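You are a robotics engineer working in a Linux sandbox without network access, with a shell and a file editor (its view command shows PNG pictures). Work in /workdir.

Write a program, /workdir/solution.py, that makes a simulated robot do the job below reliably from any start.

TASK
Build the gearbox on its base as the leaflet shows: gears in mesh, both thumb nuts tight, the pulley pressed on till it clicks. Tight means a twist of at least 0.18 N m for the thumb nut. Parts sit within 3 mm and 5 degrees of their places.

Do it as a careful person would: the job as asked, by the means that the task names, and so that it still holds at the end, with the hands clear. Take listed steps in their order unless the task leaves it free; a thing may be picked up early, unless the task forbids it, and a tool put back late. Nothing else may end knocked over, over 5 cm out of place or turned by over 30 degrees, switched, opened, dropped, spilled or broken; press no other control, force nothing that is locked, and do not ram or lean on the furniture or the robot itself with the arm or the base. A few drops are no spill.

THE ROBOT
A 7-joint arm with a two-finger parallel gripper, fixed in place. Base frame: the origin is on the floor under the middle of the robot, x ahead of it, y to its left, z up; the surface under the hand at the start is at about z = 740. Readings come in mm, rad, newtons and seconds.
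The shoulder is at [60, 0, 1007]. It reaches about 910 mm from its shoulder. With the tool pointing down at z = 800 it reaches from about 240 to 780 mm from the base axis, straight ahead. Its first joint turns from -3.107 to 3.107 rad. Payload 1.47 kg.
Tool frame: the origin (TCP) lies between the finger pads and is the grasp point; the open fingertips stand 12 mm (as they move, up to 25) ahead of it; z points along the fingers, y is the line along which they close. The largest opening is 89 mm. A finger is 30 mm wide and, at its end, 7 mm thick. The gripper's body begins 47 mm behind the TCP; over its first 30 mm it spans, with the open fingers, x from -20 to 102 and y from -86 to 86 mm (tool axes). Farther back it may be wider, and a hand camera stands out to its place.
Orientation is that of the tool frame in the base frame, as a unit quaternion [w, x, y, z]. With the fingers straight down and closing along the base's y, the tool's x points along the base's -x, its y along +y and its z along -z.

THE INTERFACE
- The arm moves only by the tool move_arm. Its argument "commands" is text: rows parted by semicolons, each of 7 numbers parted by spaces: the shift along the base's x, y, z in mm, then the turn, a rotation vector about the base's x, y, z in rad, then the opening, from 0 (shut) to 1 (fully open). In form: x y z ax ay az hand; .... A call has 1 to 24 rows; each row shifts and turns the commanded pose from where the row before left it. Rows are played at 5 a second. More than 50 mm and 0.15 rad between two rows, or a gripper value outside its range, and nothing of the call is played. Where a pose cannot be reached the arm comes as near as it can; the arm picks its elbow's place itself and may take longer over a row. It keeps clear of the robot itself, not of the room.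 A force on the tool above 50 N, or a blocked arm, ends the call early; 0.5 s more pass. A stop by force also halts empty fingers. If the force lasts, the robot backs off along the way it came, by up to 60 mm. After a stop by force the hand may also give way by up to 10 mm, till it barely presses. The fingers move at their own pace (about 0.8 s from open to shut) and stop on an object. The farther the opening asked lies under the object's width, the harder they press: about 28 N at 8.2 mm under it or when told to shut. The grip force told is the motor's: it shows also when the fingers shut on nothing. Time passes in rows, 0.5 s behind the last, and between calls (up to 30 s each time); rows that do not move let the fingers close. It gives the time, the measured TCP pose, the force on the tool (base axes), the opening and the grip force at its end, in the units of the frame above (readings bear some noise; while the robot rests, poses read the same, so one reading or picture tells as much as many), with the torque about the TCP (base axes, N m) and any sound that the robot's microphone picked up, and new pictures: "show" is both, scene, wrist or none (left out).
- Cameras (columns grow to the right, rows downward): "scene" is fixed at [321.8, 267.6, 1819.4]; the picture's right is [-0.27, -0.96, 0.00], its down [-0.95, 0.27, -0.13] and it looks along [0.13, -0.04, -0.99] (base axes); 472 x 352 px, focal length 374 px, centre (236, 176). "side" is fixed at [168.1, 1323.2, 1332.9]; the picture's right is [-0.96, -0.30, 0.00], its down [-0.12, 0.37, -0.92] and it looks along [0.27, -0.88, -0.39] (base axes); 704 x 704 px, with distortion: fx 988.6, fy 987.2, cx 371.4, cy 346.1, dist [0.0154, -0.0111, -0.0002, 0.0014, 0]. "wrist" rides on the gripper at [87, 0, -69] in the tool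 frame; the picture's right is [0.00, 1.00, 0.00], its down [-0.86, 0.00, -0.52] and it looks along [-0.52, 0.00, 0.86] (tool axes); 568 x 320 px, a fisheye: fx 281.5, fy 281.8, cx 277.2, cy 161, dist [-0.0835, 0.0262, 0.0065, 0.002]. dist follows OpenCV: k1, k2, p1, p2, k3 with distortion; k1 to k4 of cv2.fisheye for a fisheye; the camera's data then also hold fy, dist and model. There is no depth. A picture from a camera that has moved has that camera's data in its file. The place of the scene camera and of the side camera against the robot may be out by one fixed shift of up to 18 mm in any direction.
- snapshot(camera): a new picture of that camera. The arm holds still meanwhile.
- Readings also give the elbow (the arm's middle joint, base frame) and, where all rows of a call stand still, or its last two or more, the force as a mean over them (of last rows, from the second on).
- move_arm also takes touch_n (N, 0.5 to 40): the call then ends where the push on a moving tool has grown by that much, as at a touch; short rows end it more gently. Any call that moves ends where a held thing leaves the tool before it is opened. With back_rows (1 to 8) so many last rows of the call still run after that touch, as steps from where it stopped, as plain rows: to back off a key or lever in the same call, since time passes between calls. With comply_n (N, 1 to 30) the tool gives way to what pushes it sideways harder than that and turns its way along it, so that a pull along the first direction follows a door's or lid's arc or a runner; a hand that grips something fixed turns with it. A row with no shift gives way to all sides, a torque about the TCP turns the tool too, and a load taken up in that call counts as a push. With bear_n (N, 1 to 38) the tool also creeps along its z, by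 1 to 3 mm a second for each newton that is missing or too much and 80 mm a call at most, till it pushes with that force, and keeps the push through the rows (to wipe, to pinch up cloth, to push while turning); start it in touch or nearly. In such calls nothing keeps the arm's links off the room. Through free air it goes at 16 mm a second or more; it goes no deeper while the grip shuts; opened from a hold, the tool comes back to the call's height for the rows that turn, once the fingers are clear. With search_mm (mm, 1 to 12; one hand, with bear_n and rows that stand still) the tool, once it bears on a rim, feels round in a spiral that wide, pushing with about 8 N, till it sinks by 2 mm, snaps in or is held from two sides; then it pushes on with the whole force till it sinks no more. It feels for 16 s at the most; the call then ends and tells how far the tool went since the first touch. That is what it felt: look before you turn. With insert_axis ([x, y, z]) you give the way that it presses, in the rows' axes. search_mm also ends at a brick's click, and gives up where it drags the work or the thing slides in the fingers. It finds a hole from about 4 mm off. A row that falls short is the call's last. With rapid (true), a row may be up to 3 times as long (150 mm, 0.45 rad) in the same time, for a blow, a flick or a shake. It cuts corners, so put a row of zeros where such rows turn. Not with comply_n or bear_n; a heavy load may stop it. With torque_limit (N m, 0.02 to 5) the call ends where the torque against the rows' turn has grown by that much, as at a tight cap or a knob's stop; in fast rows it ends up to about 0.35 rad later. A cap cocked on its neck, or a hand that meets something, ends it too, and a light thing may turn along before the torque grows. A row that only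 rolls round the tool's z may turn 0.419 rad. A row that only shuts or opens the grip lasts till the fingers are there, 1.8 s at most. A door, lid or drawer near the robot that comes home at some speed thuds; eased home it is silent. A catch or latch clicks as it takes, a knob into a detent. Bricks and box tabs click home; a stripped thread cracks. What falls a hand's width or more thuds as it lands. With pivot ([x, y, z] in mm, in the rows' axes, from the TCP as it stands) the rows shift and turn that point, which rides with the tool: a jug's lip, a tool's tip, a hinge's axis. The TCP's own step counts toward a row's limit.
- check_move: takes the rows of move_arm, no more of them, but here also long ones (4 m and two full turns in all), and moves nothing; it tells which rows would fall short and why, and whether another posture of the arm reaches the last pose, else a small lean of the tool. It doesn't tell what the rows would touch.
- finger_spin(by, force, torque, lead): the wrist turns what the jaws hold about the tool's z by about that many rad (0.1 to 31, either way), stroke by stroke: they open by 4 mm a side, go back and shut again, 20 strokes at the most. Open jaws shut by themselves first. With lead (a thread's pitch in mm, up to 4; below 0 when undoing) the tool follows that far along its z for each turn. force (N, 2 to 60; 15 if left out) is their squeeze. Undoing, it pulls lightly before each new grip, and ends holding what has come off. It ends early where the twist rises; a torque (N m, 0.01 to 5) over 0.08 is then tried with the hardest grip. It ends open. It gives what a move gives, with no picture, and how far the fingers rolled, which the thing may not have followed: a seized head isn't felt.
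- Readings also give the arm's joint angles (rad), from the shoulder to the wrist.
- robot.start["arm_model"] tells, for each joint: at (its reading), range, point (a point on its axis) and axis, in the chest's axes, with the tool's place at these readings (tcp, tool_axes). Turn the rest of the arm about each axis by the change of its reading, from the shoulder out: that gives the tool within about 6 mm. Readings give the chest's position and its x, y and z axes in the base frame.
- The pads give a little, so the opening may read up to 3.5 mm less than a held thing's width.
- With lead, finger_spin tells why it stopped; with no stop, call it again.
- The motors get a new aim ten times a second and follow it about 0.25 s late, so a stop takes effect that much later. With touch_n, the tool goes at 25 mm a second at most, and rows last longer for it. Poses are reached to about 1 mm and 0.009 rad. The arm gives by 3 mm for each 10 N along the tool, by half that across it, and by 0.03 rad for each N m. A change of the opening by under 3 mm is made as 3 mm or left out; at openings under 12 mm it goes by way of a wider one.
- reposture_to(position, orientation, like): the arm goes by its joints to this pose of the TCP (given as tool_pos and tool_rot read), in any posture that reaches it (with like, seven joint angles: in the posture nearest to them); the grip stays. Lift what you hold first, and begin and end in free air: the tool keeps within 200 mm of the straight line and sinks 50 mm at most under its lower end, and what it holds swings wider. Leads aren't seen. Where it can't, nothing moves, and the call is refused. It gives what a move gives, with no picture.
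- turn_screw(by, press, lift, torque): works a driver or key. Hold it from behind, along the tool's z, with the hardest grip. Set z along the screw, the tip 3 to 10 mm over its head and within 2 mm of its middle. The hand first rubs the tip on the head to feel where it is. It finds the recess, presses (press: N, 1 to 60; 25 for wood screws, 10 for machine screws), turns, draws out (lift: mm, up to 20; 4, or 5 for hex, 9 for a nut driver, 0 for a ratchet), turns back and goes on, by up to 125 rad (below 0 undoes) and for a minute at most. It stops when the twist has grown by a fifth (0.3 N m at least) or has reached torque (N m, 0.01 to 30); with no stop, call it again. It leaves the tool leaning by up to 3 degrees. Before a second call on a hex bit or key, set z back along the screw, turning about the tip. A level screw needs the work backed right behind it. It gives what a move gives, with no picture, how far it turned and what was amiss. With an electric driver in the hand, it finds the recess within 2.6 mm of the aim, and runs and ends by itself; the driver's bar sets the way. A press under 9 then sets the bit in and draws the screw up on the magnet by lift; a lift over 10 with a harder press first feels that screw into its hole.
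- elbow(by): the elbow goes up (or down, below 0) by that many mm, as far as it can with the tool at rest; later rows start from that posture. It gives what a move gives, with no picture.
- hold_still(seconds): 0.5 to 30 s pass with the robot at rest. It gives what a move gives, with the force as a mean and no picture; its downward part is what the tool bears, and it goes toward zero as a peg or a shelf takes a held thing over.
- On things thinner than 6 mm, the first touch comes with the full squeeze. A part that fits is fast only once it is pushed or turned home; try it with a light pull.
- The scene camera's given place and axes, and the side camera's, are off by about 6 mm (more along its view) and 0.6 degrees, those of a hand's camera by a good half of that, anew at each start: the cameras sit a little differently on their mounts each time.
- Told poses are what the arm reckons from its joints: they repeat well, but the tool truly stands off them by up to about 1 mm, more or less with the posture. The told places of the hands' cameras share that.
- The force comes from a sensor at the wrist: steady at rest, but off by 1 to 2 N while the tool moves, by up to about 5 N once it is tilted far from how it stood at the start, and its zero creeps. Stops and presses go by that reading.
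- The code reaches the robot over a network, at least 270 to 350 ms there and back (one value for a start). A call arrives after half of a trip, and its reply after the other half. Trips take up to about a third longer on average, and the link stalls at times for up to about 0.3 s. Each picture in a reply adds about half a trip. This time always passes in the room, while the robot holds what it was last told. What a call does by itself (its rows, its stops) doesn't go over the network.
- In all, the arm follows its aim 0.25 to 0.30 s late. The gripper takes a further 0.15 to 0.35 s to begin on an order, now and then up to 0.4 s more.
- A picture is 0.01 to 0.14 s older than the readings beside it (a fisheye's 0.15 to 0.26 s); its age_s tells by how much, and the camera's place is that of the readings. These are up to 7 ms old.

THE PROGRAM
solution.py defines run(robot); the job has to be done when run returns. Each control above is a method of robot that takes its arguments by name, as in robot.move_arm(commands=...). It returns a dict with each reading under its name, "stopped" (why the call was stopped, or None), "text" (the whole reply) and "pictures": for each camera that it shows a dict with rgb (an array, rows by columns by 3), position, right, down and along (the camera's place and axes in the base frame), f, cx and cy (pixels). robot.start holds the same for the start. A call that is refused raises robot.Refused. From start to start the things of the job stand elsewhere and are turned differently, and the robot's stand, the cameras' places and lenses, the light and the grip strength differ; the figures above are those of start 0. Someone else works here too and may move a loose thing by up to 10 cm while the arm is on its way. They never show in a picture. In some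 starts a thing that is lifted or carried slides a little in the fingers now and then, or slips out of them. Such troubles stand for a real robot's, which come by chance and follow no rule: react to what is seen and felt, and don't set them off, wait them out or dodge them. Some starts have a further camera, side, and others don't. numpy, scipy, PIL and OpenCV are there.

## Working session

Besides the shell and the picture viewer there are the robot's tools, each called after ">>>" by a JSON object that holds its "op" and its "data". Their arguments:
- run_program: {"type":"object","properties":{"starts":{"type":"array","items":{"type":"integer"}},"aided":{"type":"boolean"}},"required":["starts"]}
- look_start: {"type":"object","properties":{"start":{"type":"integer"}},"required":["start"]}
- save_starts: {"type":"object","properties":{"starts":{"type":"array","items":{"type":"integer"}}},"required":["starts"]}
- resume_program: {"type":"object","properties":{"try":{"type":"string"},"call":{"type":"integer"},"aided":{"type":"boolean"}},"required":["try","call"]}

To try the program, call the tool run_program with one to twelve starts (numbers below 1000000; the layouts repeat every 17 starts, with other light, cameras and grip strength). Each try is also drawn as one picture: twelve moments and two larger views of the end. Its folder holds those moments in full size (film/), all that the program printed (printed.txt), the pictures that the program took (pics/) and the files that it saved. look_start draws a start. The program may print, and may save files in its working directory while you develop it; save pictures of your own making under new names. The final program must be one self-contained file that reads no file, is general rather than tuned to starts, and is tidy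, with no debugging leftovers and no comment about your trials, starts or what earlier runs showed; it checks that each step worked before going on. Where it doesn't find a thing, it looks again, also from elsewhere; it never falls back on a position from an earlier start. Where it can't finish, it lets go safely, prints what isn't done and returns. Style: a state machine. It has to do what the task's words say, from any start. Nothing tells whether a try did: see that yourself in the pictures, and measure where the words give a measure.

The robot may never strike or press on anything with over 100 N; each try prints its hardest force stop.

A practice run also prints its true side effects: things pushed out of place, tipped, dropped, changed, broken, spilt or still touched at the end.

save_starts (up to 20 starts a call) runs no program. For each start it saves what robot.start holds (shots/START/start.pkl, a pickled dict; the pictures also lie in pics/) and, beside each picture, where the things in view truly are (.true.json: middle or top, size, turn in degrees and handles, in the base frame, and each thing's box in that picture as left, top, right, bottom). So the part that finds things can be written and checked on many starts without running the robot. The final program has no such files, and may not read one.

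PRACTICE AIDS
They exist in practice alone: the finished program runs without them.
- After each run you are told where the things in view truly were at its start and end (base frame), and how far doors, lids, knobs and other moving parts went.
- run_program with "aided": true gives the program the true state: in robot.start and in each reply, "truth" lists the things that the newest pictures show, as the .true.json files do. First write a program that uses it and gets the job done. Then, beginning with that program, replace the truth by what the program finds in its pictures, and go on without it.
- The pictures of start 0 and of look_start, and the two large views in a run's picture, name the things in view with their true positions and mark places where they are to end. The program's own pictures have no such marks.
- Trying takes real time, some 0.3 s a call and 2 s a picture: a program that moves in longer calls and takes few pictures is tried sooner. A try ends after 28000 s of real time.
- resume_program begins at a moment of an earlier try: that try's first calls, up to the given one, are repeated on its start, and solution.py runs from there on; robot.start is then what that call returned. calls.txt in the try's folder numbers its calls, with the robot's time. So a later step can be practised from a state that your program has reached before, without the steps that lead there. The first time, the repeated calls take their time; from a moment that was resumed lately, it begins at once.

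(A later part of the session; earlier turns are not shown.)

>>> {"op": "run_program", "data": {"starts": [300,301,302,303,304,305,306,307,308,309], "aided": false}}

```text
start 300: the program ran to its end; ended at 1401 s after 377 calls; force stops 0; side effects: none; picture: runs/034_start300/film.png
truly, at the start (base frame, mm): flange bearing middle [564.0, 402.0, 746.0], turned 171.0 degrees; flange bearing middle [470.0, 196.0, 757.0], turned 117.0 degrees; flange bearing middle [552.0, 330.0, 757.0], turned 47.0 degrees; flange bearing middle [632.0, 400.0, 746.0], turned 78.0 degrees; flange bearing middle [560.0, 279.0, 757.0], turned 3.0 degrees; flange bearing middle [509.0, 259.0, 757.0], turned -91.0 degrees; pinion shaft middle [576.0, 322.0, 767.0], turned -69.0 degrees; plain shaft middle [642.0, 270.0, 787.0], turned -90.0 degrees; hex shaft middle [642.0, 210.0, 794.0], turned -90.0 degrees; double gear middle [434.0, -251.0, 763.0], turned -30.0 degrees; wide spacer middle [673.0, -335.0, 746.0], turned 51.0 degrees; output gear middle [444.0, -348.0, 758.0], turned 98.0 degrees; narrow spacer middle [621.0, -252.0, 757.0], turned -91.0 degrees; long standoff middle [623.0, -156.0, 775.0], turned -91.0 degrees; long standoff middle [622.0, -204.0, 775.0], turned -91.0 degrees; bearing plate middle [549.0, -226.0, 764.0], turned -91.0 degrees
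truly, at the end (base frame, mm): flange bearing middle [585.0, -18.0, 764.0], turned 166.0 degrees; flange bearing middle [584.0, 58.0, 817.0], turned 116.0 degrees; flange bearing middle [584.0, 20.0, 817.0], turned 47.0 degrees; flange bearing middle [585.0, -18.0, 817.0], turned 79.0 degrees; flange bearing middle [584.0, 58.0, 764.0], turned -41.0 degrees; flange bearing middle [585.0, 20.0, 764.0], turned -86.0 degrees; pinion shaft middle [584.0, 58.0, 797.0], turned 64.0 degrees; plain shaft middle [584.0, 20.0, 793.0], turned -90.0 degrees; hex shaft middle [585.0, -18.0, 800.0], turned -54.0 degrees; double gear middle [584.0, 20.0, 784.0], turned -25.0 degrees; wide spacer middle [585.0, -19.0, 778.0], turned 170.0 degrees; output gear middle [585.0, -18.0, 796.0], turned -118.0 degrees; narrow spacer middle [584.0, 20.0, 802.0], turned -82.0 degrees; long standoff middle [585.0, 100.0, 786.0], turned -91.0 degrees; long standoff middle [585.0, -60.0, 786.0], turned -92.0 degrees; bearing plate middle [584.0, 20.0, 813.0], turned -90.0 degrees
The gearbox is built.

start 301: the program ran to its end; ended at 1477 s after 389 calls; force stops 0; side effects: none; picture: runs/034_start301/film.png
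truly, at the start (base frame, mm): flange bearing middle [657.0, 316.0, 757.0], turned -90.0 degrees; flange bearing middle [514.0, 396.0, 746.0], turned -136.0 degrees; flange bearing middle [516.0, 267.0, 757.0], turned -92.0 degrees; flange bearing middle [591.0, 322.0, 757.0], turned -43.0 degrees; flange bearing middle [539.0, 160.0, 753.0], turned 1.0 degrees; flange bearing middle [573.0, 206.0, 757.0], turned -92.0 degrees; pinion shaft middle [574.0, 371.0, 779.0], turned 93.0 degrees; plain shaft middle [698.0, 262.0, 787.0], turned -92.0 degrees; hex shaft middle [697.0, 202.0, 794.0], turned -92.0 degrees; double gear middle [513.0, -162.0, 763.0], turned 124.0 degrees; wide spacer middle [630.0, -367.0, 746.0], turned 80.0 degrees; output gear middle [489.0, -287.0, 763.0], turned 95.0 degrees; narrow spacer middle [571.0, -239.0, 757.0], turned -85.0 degrees; long standoff middle [692.0, -132.0, 775.0], turned -118.0 degrees; long standoff middle [692.0, -206.0, 775.0], turned -90.0 degrees; bearing plate middle [620.0, -230.0, 764.0], turned -90.0 degrees
truly, at the end (base frame, mm): flange bearing middle [635.0, 20.0, 817.0], turned 70.0 degrees; flange bearing middle [635.0, 59.0, 817.0], turned -136.0 degrees; flange bearing middle [635.0, 20.0, 764.0], turned -93.0 degrees; flange bearing middle [635.0, -18.0, 764.0], turned -43.0 degrees; flange bearing middle [635.0, -18.0, 817.0], turned 177.0 degrees; flange bearing middle [635.0, 59.0, 764.0], turned -92.0 degrees; pinion shaft middle [635.0, 59.0, 797.0], turned 95.0 degrees; plain shaft middle [635.0, 20.0, 793.0], turned -94.0 degrees; hex shaft middle [635.0, -18.0, 800.0], turned 135.0 degrees; double gear middle [635.0, 20.0, 784.0], turned 128.0 degrees; wide spacer middle [635.0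, -18.0, 778.0], turned -31.0 degrees; output gear middle [635.0, -18.0, 796.0], turned 75.0 degrees; narrow spacer middle [635.0, 20.0, 802.0], turned -6.0 degrees; long standoff middle [634.0, 100.0, 786.0], turned -118.0 degrees; long standoff middle [634.0, -60.0, 786.0], turned -90.0 degrees; bearing plate middle [635.0, 20.0, 813.0], turned -90.0 degrees
The gearbox is built.

start 302: the program ran to its end; ended at 1457 s after 387 calls; force stops 0; side effects: none; picture: runs/034_start302/film.png
truly, at the start (base frame, mm): flange bearing middle [494.0, 324.0, 757.0], turned 74.0 degrees; flange bearing middle [495.0, 404.0, 746.0], turned -23.0 degrees; flange bearing middle [460.0, 270.0, 757.0], turned -90.0 degrees; flange bearing middle [561.0, 295.0, 757.0], turned 178.0 degrees; flange bearing middle [460.0, 210.0, 757.0], turned -90.0 degrees; flange bearing middle [518.0, 210.0, 757.0], turned -90.0 degrees; pinion shaft middle [642.0, 330.0, 791.0], turned -90.0 degrees; plain shaft middle [642.0, 270.0, 787.0], turned -90.0 degrees; hex shaft middle [642.0, 210.0, 794.0], turned -90.0 degrees; double gear middle [478.0, -168.0, 763.0], turned -94.0 degrees; wide spacer middle [430.0, -372.0, 746.0], turned -8.0 degrees; output gear middle [690.0, -334.0, 752.0], turned -104.0 degrees; narrow spacer middle [634.0, -251.0, 757.0], turned -94.0 degrees; long standoff middle [641.0, -155.0, 775.0], turned -94.0 degrees; long standoff middle [633.0, -190.0, 775.0], turned -42.0 degrees; bearing plate middle [564.0, -222.0, 764.0], turned -94.0 degrees
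truly, at the end (base frame, mm): flange bearing middle [584.0, 20.0, 764.0], turned 74.0 degrees; flange bearing middle [584.0, 59.0, 764.0], turned -23.0 degrees; flange bearing middle [584.0, 20.0, 817.0], turned -90.0 degrees; flange bearing middle [584.0, -18.0, 764.0], turned 176.0 degrees; flange bearing middle [584.0, -18.0, 817.0], turned -90.0 degrees; flange bearing middle [584.0, 59.0, 817.0], turned -90.0 degrees; pinion shaft middle [584.0, 59.0, 797.0], turned -91.0 degrees; plain shaft middle [584.0, 20.0, 793.0], turned -90.0 degrees; hex shaft middle [584.0, -18.0, 800.0], turned 168.0 degrees; double gear middle [584.0, 20.0, 784.0], turned -76.0 degrees; wide spacer middle [584.0, -18.0, 778.0], turned -78.0 degrees; output gear middle [585.0, -18.0, 796.0], turned -13.0 degrees; narrow spacer middle [584.0, 20.0, 802.0], turned -83.0 degrees; long standoff middle [585.0, -60.0, 786.0], turned 96.0 degrees; long standoff middle [584.0, 100.0, 786.0], turned -41.0 degrees; bearing plate middle [584.0, 20.0, 813.0], turned -90.0 degrees
The gearbox is built.

start 303: the program ran to its end; ended at 1399 s after 336 calls; force stops 0; side effects: none; picture: runs/034_start303/film.png
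truly, at the start (base frame, mm): flange bearing middle [594.0, 352.0, 746.0], turned -135.0 degrees; flange bearing middle [457.0, 312.0, 757.0], turned 67.0 degrees; flange bearing middle [468.0, 252.0, 757.0], turned 129.0 degrees; flange bearing middle [518.0, 220.0, 757.0], turned -90.0 degrees; flange bearing middle [459.0, 183.0, 757.0], turned 149.0 degrees; flange bearing middle [533.0, 350.0, 746.0], turned 177.0 degrees; pinion shaft middle [532.0, 134.0, 790.0], turned -47.0 degrees; plain shaft middle [642.0, 220.0, 787.0], turned -90.0 degrees; hex shaft middle [642.0, 160.0, 794.0], turned -90.0 degrees; double gear middle [456.0, -205.0, 763.0], turned -97.0 degrees; wide spacer middle [700.0, -340.0, 746.0], turned 60.0 degrees; output gear middle [684.0, -423.0, 752.0], turned 30.0 degrees; narrow spacer middle [627.0, -307.0, 757.0], turned 169.0 degrees; long standoff middle [642.0, -184.0, 775.0], turned 102.0 degrees; long standoff middle [642.0, -256.0, 775.0], turned -90.0 degrees; bearing plate middle [570.0, -280.0, 764.0], turned -90.0 degrees
truly, at the end (base frame, mm): flange bearing middle [585.0, -30.0, 817.0], turned -134.0 degrees; flange bearing middle [585.0, -30.0, 764.0], turned 67.0 degrees; flange bearing middle [585.0, -68.0, 764.0], turned 128.0 degrees; flange bearing middle [585.0, 9.0, 764.0], turned -90.0 degrees; flange bearing middle [585.0, -68.0, 817.0], turned 148.0 degrees; flange bearing middle [585.0, 9.0, 817.0], turned 176.0 degrees; pinion shaft middle [585.0, 9.0, 797.0], turned -47.0 degrees; plain shaft middle [585.0, -30.0, 793.0], turned -90.0 degrees; hex shaft middle [585.0, -68.0, 800.0], turned -123.0 degrees; double gear middle [585.0, -30.0, 784.0], turned -83.0 degrees; wide spacer middle [585.0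, -68.0, 778.0], turned 128.0 degrees; output gear middle [585.0, -68.0, 796.0], turned 115.0 degrees; narrow spacer middle [585.0, -30.0, 802.0], turned -110.0 degrees; long standoff middle [585.0, -110.0, 786.0], turned 101.0 degrees; long standoff middle [585.0, 50.0, 786.0], turned -80.0 degrees; bearing plate middle [585.0, -30.0, 813.0], turned -90.0 degrees
The gearbox is built.

start 304: the program ran to its end; ended at 1296 s after 345 calls; force stops 0; side effects: none; picture: runs/034_start304/film.png
truly, at the start (base frame, mm): flange bearing middle [407.0, 350.0, 757.0], turned -7.0 degrees; flange bearing middle [425.0, 241.0, 757.0], turned -93.0 degrees; flange bearing middle [463.0, 338.0, 757.0], turned 96.0 degrees; flange bearing middle [420.0, 454.0, 746.0], turned -32.0 degrees; flange bearing middle [518.0, 242.0, 757.0], turned 60.0 degrees; flange bearing middle [468.0, 260.0, 757.0], turned -90.0 degrees; pinion shaft middle [484.0, 429.0, 779.0], turned 133.0 degrees; plain shaft middle [592.0, 320.0, 787.0], turned -90.0 degrees; hex shaft middle [592.0, 260.0, 794.0], turned -90.0 degrees; double gear middle [437.0, -120.0, 763.0], turned -85.0 degrees; wide spacer middle [397.0, -239.0, 757.0], turned 130.0 degrees; output gear middle [645.0, -289.0, 752.0], turned 151.0 degrees; narrow spacer middle [604.0, -179.0, 757.0], turned -85.0 degrees; long standoff middle [596.0, -83.0, 775.0], turned -85.0 degrees; long standoff middle [600.0, -131.0, 775.0], turned -85.0 degrees; bearing plate middle [530.0, -160.0, 764.0], turned -85.0 degrees
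truly, at the end (base frame, mm): flange bearing middle [535.0, 70.0, 817.0], turned -7.0 degrees; flange bearing middle [534.0, 31.0, 817.0], turned -94.0 degrees; flange bearing middle [534.0, 70.0, 764.0], turned 96.0 degrees; flange bearing middle [535.0, 108.0, 764.0], turned -42.0 degrees; flange bearing middle [534.0, 31.0, 764.0], turned 58.0 degrees; flange bearing middle [535.0, 108.0, 817.0], turned -60.0 degrees; pinion shaft middle [535.0, 108.0, 797.0], turned 135.0 degrees; plain shaft middle [534.0, 70.0, 793.0], turned -89.0 degrees; hex shaft middle [534.0, 31.0, 800.0], turned 134.0 degrees; double gear middle [535.0, 70.0, 784.0], turned -96.0 degrees; wide spacer middle [534.0, 31.0, 778.0], turned 15.0 degrees; output gear middle [534.0, 32.0, 796.0], turned 133.0 degrees; narrow spacer middle [534.0, 70.0, 802.0], turned -85.0 degrees; long standoff middle [535.0, 150.0, 786.0], turned -85.0 degrees; long standoff middle [534.0, -10.0, 786.0], turned -85.0 degrees; bearing plate middle [534.0, 70.0, 813.0], turned -91.0 degrees
The gearbox is built.

start 305: the program ran to its end; ended at 1588 s after 435 calls; force stops 0; side effects: none; picture: runs/034_start305/film.png
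truly, at the start (base frame, mm): flange bearing middle [500.0, 228.0, 757.0], turned 149.0 degrees; flange bearing middle [418.0, 280.0, 757.0], turned -90.0 degrees; flange bearing middle [366.0, 254.0, 757.0], turned -7.0 degrees; flange bearing middle [414.0, 203.0, 757.0], turned -173.0 degrees; flange bearing middle [360.0, 160.0, 757.0], turned -90.0 degrees; flange bearing middle [460.0, 289.0, 757.0], turned -88.0 degrees; pinion shaft middle [463.0, 331.0, 779.0], turned 1.0 degrees; plain shaft middle [542.0, 220.0, 787.0], turned -90.0 degrees; hex shaft middle [542.0, 160.0, 794.0], turned -90.0 degrees; double gear middle [369.0, -246.0, 763.0], turned -47.0 degrees; wide spacer middle [584.0, -340.0, 749.0], turned -89.0 degrees; output gear middle [466.0, -436.0, 752.0], turned -146.0 degrees; narrow spacer middle [543.0, -224.0, 757.0], turned -39.0 degrees; long standoff middle [524.0, -188.0, 775.0], turned 150.0 degrees; long standoff middle [542.0, -256.0, 775.0], turned -90.0 degrees; bearing plate middle [470.0, -280.0, 764.0], turned -90.0 degrees
truly, at the end (base frame, mm): flange bearing middle [485.0, 9.0, 764.0], turned -131.0 degrees; flange bearing middle [485.0, -30.0, 764.0], turned -41.0 degrees; flange bearing middle [485.0, -30.0, 817.0], turned -9.0 degrees; flange bearing middle [485.0, 8.0, 817.0], turned -173.0 degrees; flange bearing middle [485.0, -68.0, 817.0], turned -38.0 degrees; flange bearing middle [485.0, -69.0, 764.0], turned -87.0 degrees; pinion shaft middle [485.0, 9.0, 797.0], turned 4.0 degrees; plain shaft middle [485.0, -30.0, 793.0], turned -91.0 degrees; hex shaft middle [485.0, -69.0, 800.0], turned 150.0 degrees; double gear middle [485.0, -30.0, 784.0], turned 101.0 degrees; wide spacer middle [485.0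, -69.0, 778.0], turned -118.0 degrees; output gear middle [485.0, -69.0, 796.0], turned -150.0 degrees; narrow spacer middle [485.0, -30.0, 802.0], turned -38.0 degrees; long standoff middle [485.0, 50.0, 786.0], turned -59.0 degrees; long standoff middle [485.0, -110.0, 786.0], turned -80.0 degrees; bearing plate middle [485.0, -30.0, 813.0], turned -90.0 degrees
The gearbox is built.

start 306: the program ran to its end; ended at 1393 s after 374 calls; force stops 0; side effects: none; picture: runs/034_start306/film.png
truly, at the start (base frame, mm): flange bearing middle [472.0, 514.0, 757.0], turned -117.0 degrees; flange bearing middle [589.0, 372.0, 757.0], turned 156.0 degrees; flange bearing middle [590.0, 325.0, 757.0], turned 95.0 degrees; flange bearing middle [518.0, 420.0, 757.0], turned -90.0 degrees; flange bearing middle [460.0, 360.0, 757.0], turned -90.0 degrees; flange bearing middle [523.0, 548.0, 746.0], turned 2.0 degrees; pinion shaft middle [630.0, 550.0, 779.0], turned 170.0 degrees; plain shaft middle [642.0, 420.0, 787.0], turned -90.0 degrees; hex shaft middle [642.0, 360.0, 794.0], turned -90.0 degrees; double gear middle [459.0, 29.0, 761.0], turned -127.0 degrees; wide spacer middle [463.0, -211.0, 746.0], turned -157.0 degrees; output gear middle [708.0, -188.0, 752.0], turned 51.0 degrees; narrow spacer middle [477.0, -113.0, 757.0], turned 69.0 degrees; long standoff middle [521.0, 48.0, 747.0], turned -180.0 degrees; long standoff middle [642.0, -56.0, 775.0], turned -90.0 degrees; bearing plate middle [570.0, -80.0, 764.0], turned -90.0 degrees
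truly, at the end (base frame, mm): flange bearing middle [585.0, 209.0, 817.0], turned -117.0 degrees; flange bearing middle [585.0, 170.0, 817.0], turned 157.0 degrees; flange bearing middle [585.0, 132.0, 764.0], turned 123.0 degrees; flange bearing middle [585.0, 209.0, 764.0], turned -91.0 degrees; flange bearing middle [585.0, 170.0, 764.0], turned -90.0 degrees; flange bearing middle [585.0, 132.0, 817.0], turned 11.0 degrees; pinion shaft middle [585.0, 209.0, 797.0], turned -140.0 degrees; plain shaft middle [585.0, 170.0, 793.0], turned -59.0 degrees; hex shaft middle [585.0, 132.0, 800.0], turned 130.0 degrees; double gear middle [585.0, 170.0, 784.0], turned -122.0 degrees; wide spacer middle [585.0, 132.0, 778.0], turned 72.0 degrees; output gear middle [585.0, 132.0, 796.0], turned 8.0 degrees; narrow spacer middle [585.0, 170.0, 802.0], turned 124.0 degrees; long standoff middle [585.0, 90.0, 786.0], turned -158.0 degrees; long standoff middle [585.0, 250.0, 786.0], turned -90.0 degrees; bearing plate middle [585.0, 170.0, 813.0], turned -90.0 degrees
The gearbox is built.

start 307: the program ran to its end; ended at 1407 s after 344 calls; force stops 0; side effects: none; picture: runs/034_start307/film.png
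truly, at the start (base frame, mm): flange bearing middle [510.0, 380.0, 757.0], turned -90.0 degrees; flange bearing middle [642.0, 454.0, 746.0], turned 112.0 degrees; flange bearing middle [523.0, 308.0, 757.0], turned -155.0 degrees; flange bearing middle [568.0, 320.0, 757.0], turned -90.0 degrees; flange bearing middle [510.0, 260.0, 757.0], turned -90.0 degrees; flange bearing middle [581.0, 225.0, 757.0], turned 36.0 degrees; pinion shaft middle [701.0, 443.0, 779.0], turned 146.0 degrees; plain shaft middle [692.0, 320.0, 787.0], turned -90.0 degrees; hex shaft middle [692.0, 260.0, 794.0], turned -90.0 degrees; double gear middle [530.0, -132.0, 763.0], turned -90.0 degrees; wide spacer middle [642.0, -318.0, 746.0], turned -140.0 degrees; output gear middle [547.0, -243.0, 763.0], turned 86.0 degrees; narrow spacer middle [692.0, -204.0, 757.0], turned -90.0 degrees; long standoff middle [692.0, -108.0, 775.0], turned -90.0 degrees; long standoff middle [692.0, -156.0, 775.0], turned -90.0 degrees; bearing plate middle [620.0, -180.0, 764.0], turned -90.0 degrees
truly, at the end (base frame, mm): flange bearing middle [634.0, 109.0, 817.0], turned -90.0 degrees; flange bearing middle [634.0, 32.0, 817.0], turned 154.0 degrees; flange bearing middle [634.0, 109.0, 764.0], turned -115.0 degrees; flange bearing middle [634.0, 70.0, 764.0], turned -90.0 degrees; flange bearing middle [633.0, 70.0, 817.0], turned -90.0 degrees; flange bearing middle [634.0, 32.0, 764.0], turned 34.0 degrees; pinion shaft middle [634.0, 109.0, 797.0], turned -164.0 degrees; plain shaft middle [634.0, 70.0, 793.0], turned -71.0 degrees; hex shaft middle [634.0, 32.0, 800.0], turned -119.0 degrees; double gear middle [633.0, 70.0, 784.0], turned -85.0 degrees; wide spacer middle [634.0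, 32.0, 778.0], turned -158.0 degrees; output gear middle [634.0, 32.0, 796.0], turned 60.0 degrees; narrow spacer middle [634.0, 70.0, 802.0], turned -90.0 degrees; long standoff middle [634.0, 150.0, 786.0], turned -101.0 degrees; long standoff middle [634.0, -10.0, 786.0], turned -90.0 degrees; bearing plate middle [634.0, 70.0, 813.0], turned -90.0 degrees
The gearbox is built.

start 308: the program ran to its end; ended at 1321 s after 354 calls; force stops 0; side effects: none; picture: runs/034_start308/film.png
truly, at the start (base frame, mm): flange bearing middle [701.0, 454.0, 746.0], turned -91.0 degrees; flange bearing middle [619.0, 446.0, 746.0], turned 178.0 degrees; flange bearing middle [510.0, 320.0, 757.0], turned -90.0 degrees; flange bearing middle [568.0, 320.0, 757.0], turned -90.0 degrees; flange bearing middle [510.0, 260.0, 757.0], turned -90.0 degrees; flange bearing middle [568.0, 260.0, 757.0], turned -90.0 degrees; pinion shaft middle [649.0, 321.0, 790.0], turned -77.0 degrees; plain shaft middle [692.0, 320.0, 787.0], turned -90.0 degrees; hex shaft middle [692.0, 260.0, 794.0], turned -90.0 degrees; double gear middle [512.0, -90.0, 763.0], turned -118.0 degrees; wide spacer middle [454.0, -229.0, 746.0], turned -140.0 degrees; output gear middle [755.0, -228.0, 752.0], turned 77.0 degrees; narrow spacer middle [692.0, -204.0, 757.0], turned -90.0 degrees; long standoff middle [692.0, -108.0, 775.0], turned -90.0 degrees; long standoff middle [564.0, -149.0, 775.0], turned 115.0 degrees; bearing plate middle [620.0, -180.0, 764.0], turned -90.0 degrees
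truly, at the end (base frame, mm): flange bearing middle [634.0, 31.0, 817.0], turned -50.0 degrees; flange bearing middle [634.0, 70.0, 817.0], turned 176.0 degrees; flange bearing middle [634.0, 31.0, 764.0], turned -96.0 degrees; flange bearing middle [634.0, 70.0, 764.0], turned -90.0 degrees; flange bearing middle [634.0, 108.0, 817.0], turned -90.0 degrees; flange bearing middle [635.0, 108.0, 764.0], turned -91.0 degrees; pinion shaft middle [634.0, 108.0, 797.0], turned -106.0 degrees; plain shaft middle [634.0, 70.0, 793.0], turned -73.0 degrees; hex shaft middle [634.0, 31.0, 800.0], turned 41.0 degrees; double gear middle [634.0, 70.0, 784.0], turned -112.0 degrees; wide spacer middle [635.0, 32.0, 778.0], turned 73.0 degrees; output gear middle [634.0, 31.0, 796.0], turned 158.0 degrees; narrow spacer middle [634.0, 70.0, 802.0], turned -91.0 degrees; long standoff middle [634.0, -11.0, 786.0], turned -100.0 degrees; long standoff middle [634.0, 150.0, 786.0], turned -174.0 degrees; bearing plate middle [634.0, 70.0, 813.0], turned -90.0 degrees
The gearbox is built.

start 309: the program ran to its end; ended at 1350 s after 346 calls; force stops 0; side effects: none; picture: runs/034_start309/film.png
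truly, at the start (base frame, mm): flange bearing middle [509.0, 469.0, 757.0], turned -67.0 degrees; flange bearing middle [530.0, 355.0, 757.0], turned -139.0 degrees; flange bearing middle [506.0, 419.0, 757.0], turned 10.0 degrees; flange bearing middle [589.0, 352.0, 757.0], turned 2.0 degrees; flange bearing middle [615.0, 278.0, 757.0], turned -59.0 degrees; flange bearing middle [562.0, 481.0, 751.0], turned 83.0 degrees; pinion shaft middle [563.0, 294.0, 790.0], turned -177.0 degrees; plain shaft middle [692.0, 370.0, 787.0], turned -90.0 degrees; hex shaft middle [692.0, 310.0, 794.0], turned -90.0 degrees; double gear middle [533.0, -43.0, 763.0], turned -50.0 degrees; wide spacer middle [603.0, -256.0, 746.0], turned -31.0 degrees; output gear middle [523.0, -208.0, 763.0], turned 85.0 degrees; narrow spacer middle [563.0, -115.0, 757.0], turned 110.0 degrees; long standoff middle [673.0, -31.0, 775.0], turned -58.0 degrees; long standoff middle [692.0, -106.0, 775.0], turned -90.0 degrees; bearing plate middle [620.0, -130.0, 764.0], turned -90.0 degrees
truly, at the end (base frame, mm): flange bearing middle [635.0, 159.0, 817.0], turned -68.0 degrees; flange bearing middle [635.0, 159.0, 764.0], turned -139.0 degrees; flange bearing middle [635.0, 120.0, 764.0], turned -45.0 degrees; flange bearing middle [635.0, 120.0, 817.0], turned 32.0 degrees; flange bearing middle [635.0, 82.0, 764.0], turned -89.0 degrees; flange bearing middle [635.0, 81.0, 817.0], turned 104.0 degrees; pinion shaft middle [635.0, 159.0, 797.0], turned -177.0 degrees; plain shaft middle [635.0, 120.0, 793.0], turned -34.0 degrees; hex shaft middle [635.0, 81.0, 800.0], turned -114.0 degrees; double gear middle [635.0, 120.0, 784.0], turned -36.0 degrees; wide spacer middle [635.0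, 81.0, 778.0], turned -53.0 degrees; output gear middle [635.0, 81.0, 796.0], turned 64.0 degrees; narrow spacer middle [635.0, 120.0, 802.0], turned 169.0 degrees; long standoff middle [635.0, 200.0, 786.0], turned -19.0 degrees; long standoff middle [634.0, 40.0, 786.0], turned -90.0 degrees; bearing plate middle [635.0, 120.0, 813.0], turned -90.0 degrees
The gearbox is built.
```

```bash
cd /workdir; cp solution.py bak/solution_034.py; ls runs/034_start300 runs/034_start300/film; ls runs/034_start300/pics | tail -5; tail -60 runs/034_start300/calls.txt | cut -c1-260
```

```text
runs/034_start300:
calls.txt
film
film.png
pics
printed.txt
solution.py

runs/034_start300/film:
00_0s.png
01_41s.png
02_79s.png
03_146s.png
04_213s.png
05_302s.png
06_428s.png
07_595s.png
08_827s.png
09_1001s.png
10_1194s.png
11_1401s.png
420_wrist.png
424_wrist.json
424_wrist.png
431_wrist.json
431_wrist.png
318 1129.6 s move_arm
319 1131.1 s move_arm
320 1137.0 s move_arm
321 1140.5 s move_arm
322 1142.0 s move_arm
323 1143.2 s move_arm
324 1145.3 s move_arm
325 1148.3 s move_arm
326 1150.5 s move_arm
327 1194.0 s finger_spin
328 1199.7 s move_arm
329 1200.9 s move_arm
330 1203.2 s move_arm
331 1246.2 s finger_spin
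332 1251.9 s move_arm
333 1253.2 s move_arm
334 1255.5 s move_arm
335 1298.3 s finger_spin
336 1304.1 s move_arm
337 1305.3 s move_arm
338 1307.8 s move_arm
339 1322.8 s finger_spin
340 1324.1 s move_arm
341 1326.1 s move_arm
342 1329.2 s move_arm
343 1331.5 s move_arm
344 1333.0 s move_arm
345 1336.3 s move_arm
346 1337.3 s move_arm
347 1338.4 s move_arm
348 1339.5 s move_arm
349 1340.5 s move_arm
350 1341.6 s move_arm
351 1342.6 s move_arm
352 1343.7 s move_arm
353 1344.8 s move_arm
354 1345.9 s move_arm
355 1347.4 s move_arm
356 1348.7 s move_arm
357 1350.5 s move_arm
358 1355.5 s move_arm
359 1358.1 s move_arm
360 1362.5 s move_arm
361 1365.1 s move_arm
362 1367.0 s move_arm
363 1368.5 s move_arm
364 1372.4 s move_arm
365 1377.5 s move_arm
366 1378.9 s move_arm
367 1380.2 s move_arm
368 1382.3 s move_arm
369 1384.9 s move_arm
370 1388.2 s move_arm
371 1390.7 s move_arm
372 1393.2 s move_arm
373 1394.7 s move_arm
374 1395.7 s move_arm
375 1398.0 s move_arm
376 1399.2 s move_arm
377 1400.5 s move_arm
```

View /workdir/runs/034_start300/film.png

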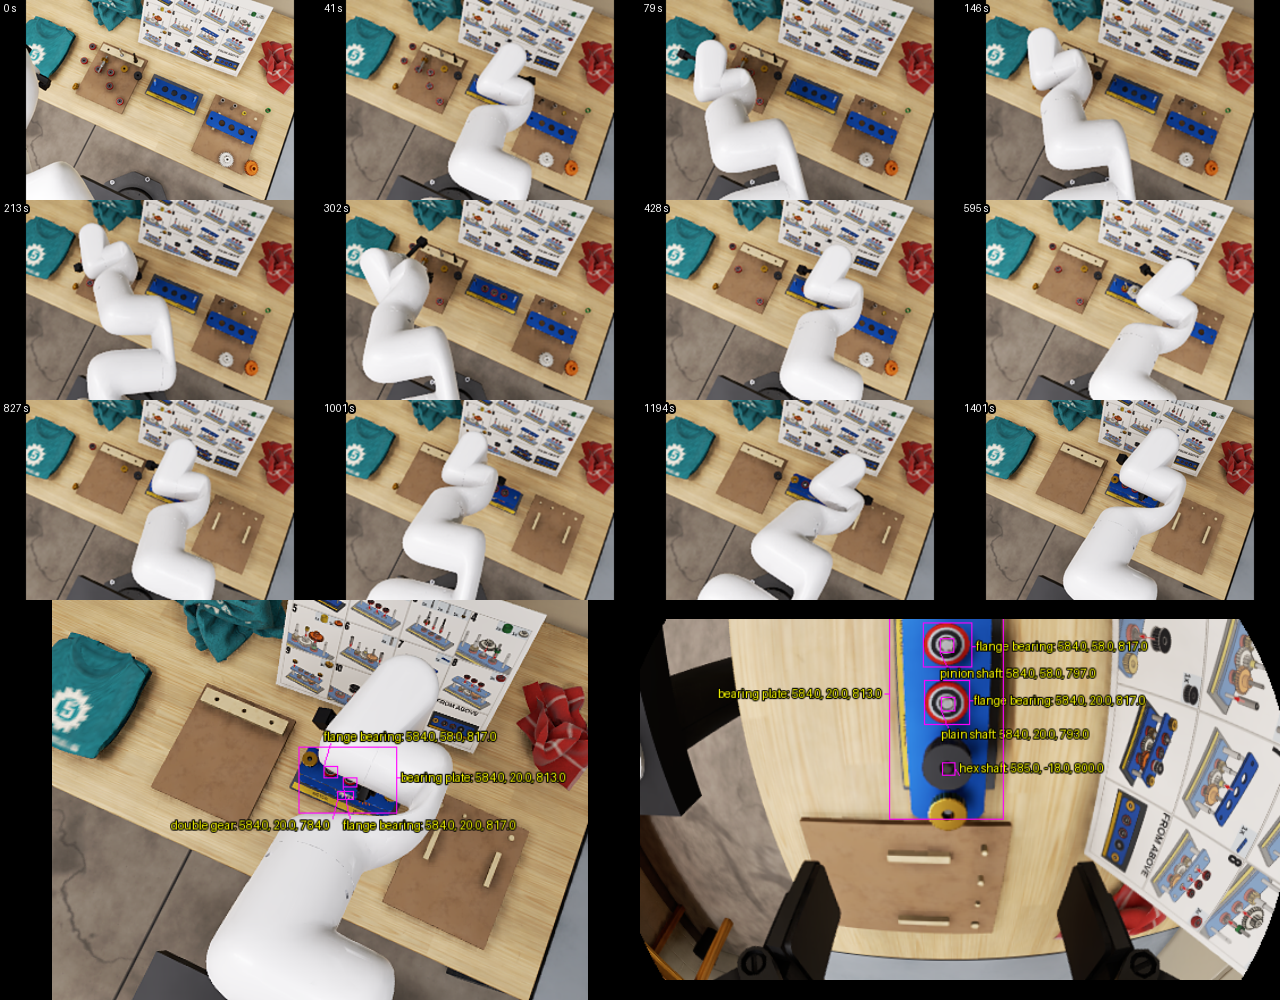

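```bash
cd /workdir && cat > dev/ends.py <<'E'
import sys,glob
from PIL import Image, ImageDraw
run=sys.argv[1]
ds=sorted(glob.glob(f'runs/{run}_start*'))
for k in range(0,len(ds),5):
    out=Image.new('RGB',(1280,300*len(ds[k:k+5])))
    for i,d in enumerate(ds[k:k+5]):
        im=Image.open(d+'/film.png').convert('RGB')
        out.paste(im.crop((0,600,1280,1000)).resize((960,300),Image.LANCZOS),(0,300*i))
        last=Image.open(sorted(glob.glob(d+'/pics/*_wrist.png'))[-1]).convert('RGB')
        w,h=last.size
        out.paste(last.crop((w//2-h*16//30,0,w//2+h*16//30,h)).resize((320,300),Image.LANCZOS),(960,300*i))
        ImageDraw.Draw(out).text((2,300*i+2),d[-3:],fill='white')
    out.save(f'view/ends_{run}_{k//5}.png')
E
python3 dev/ends.py 034; ls view | grep ends
```

```text
ends_034_0.png
ends_034_1.png
```

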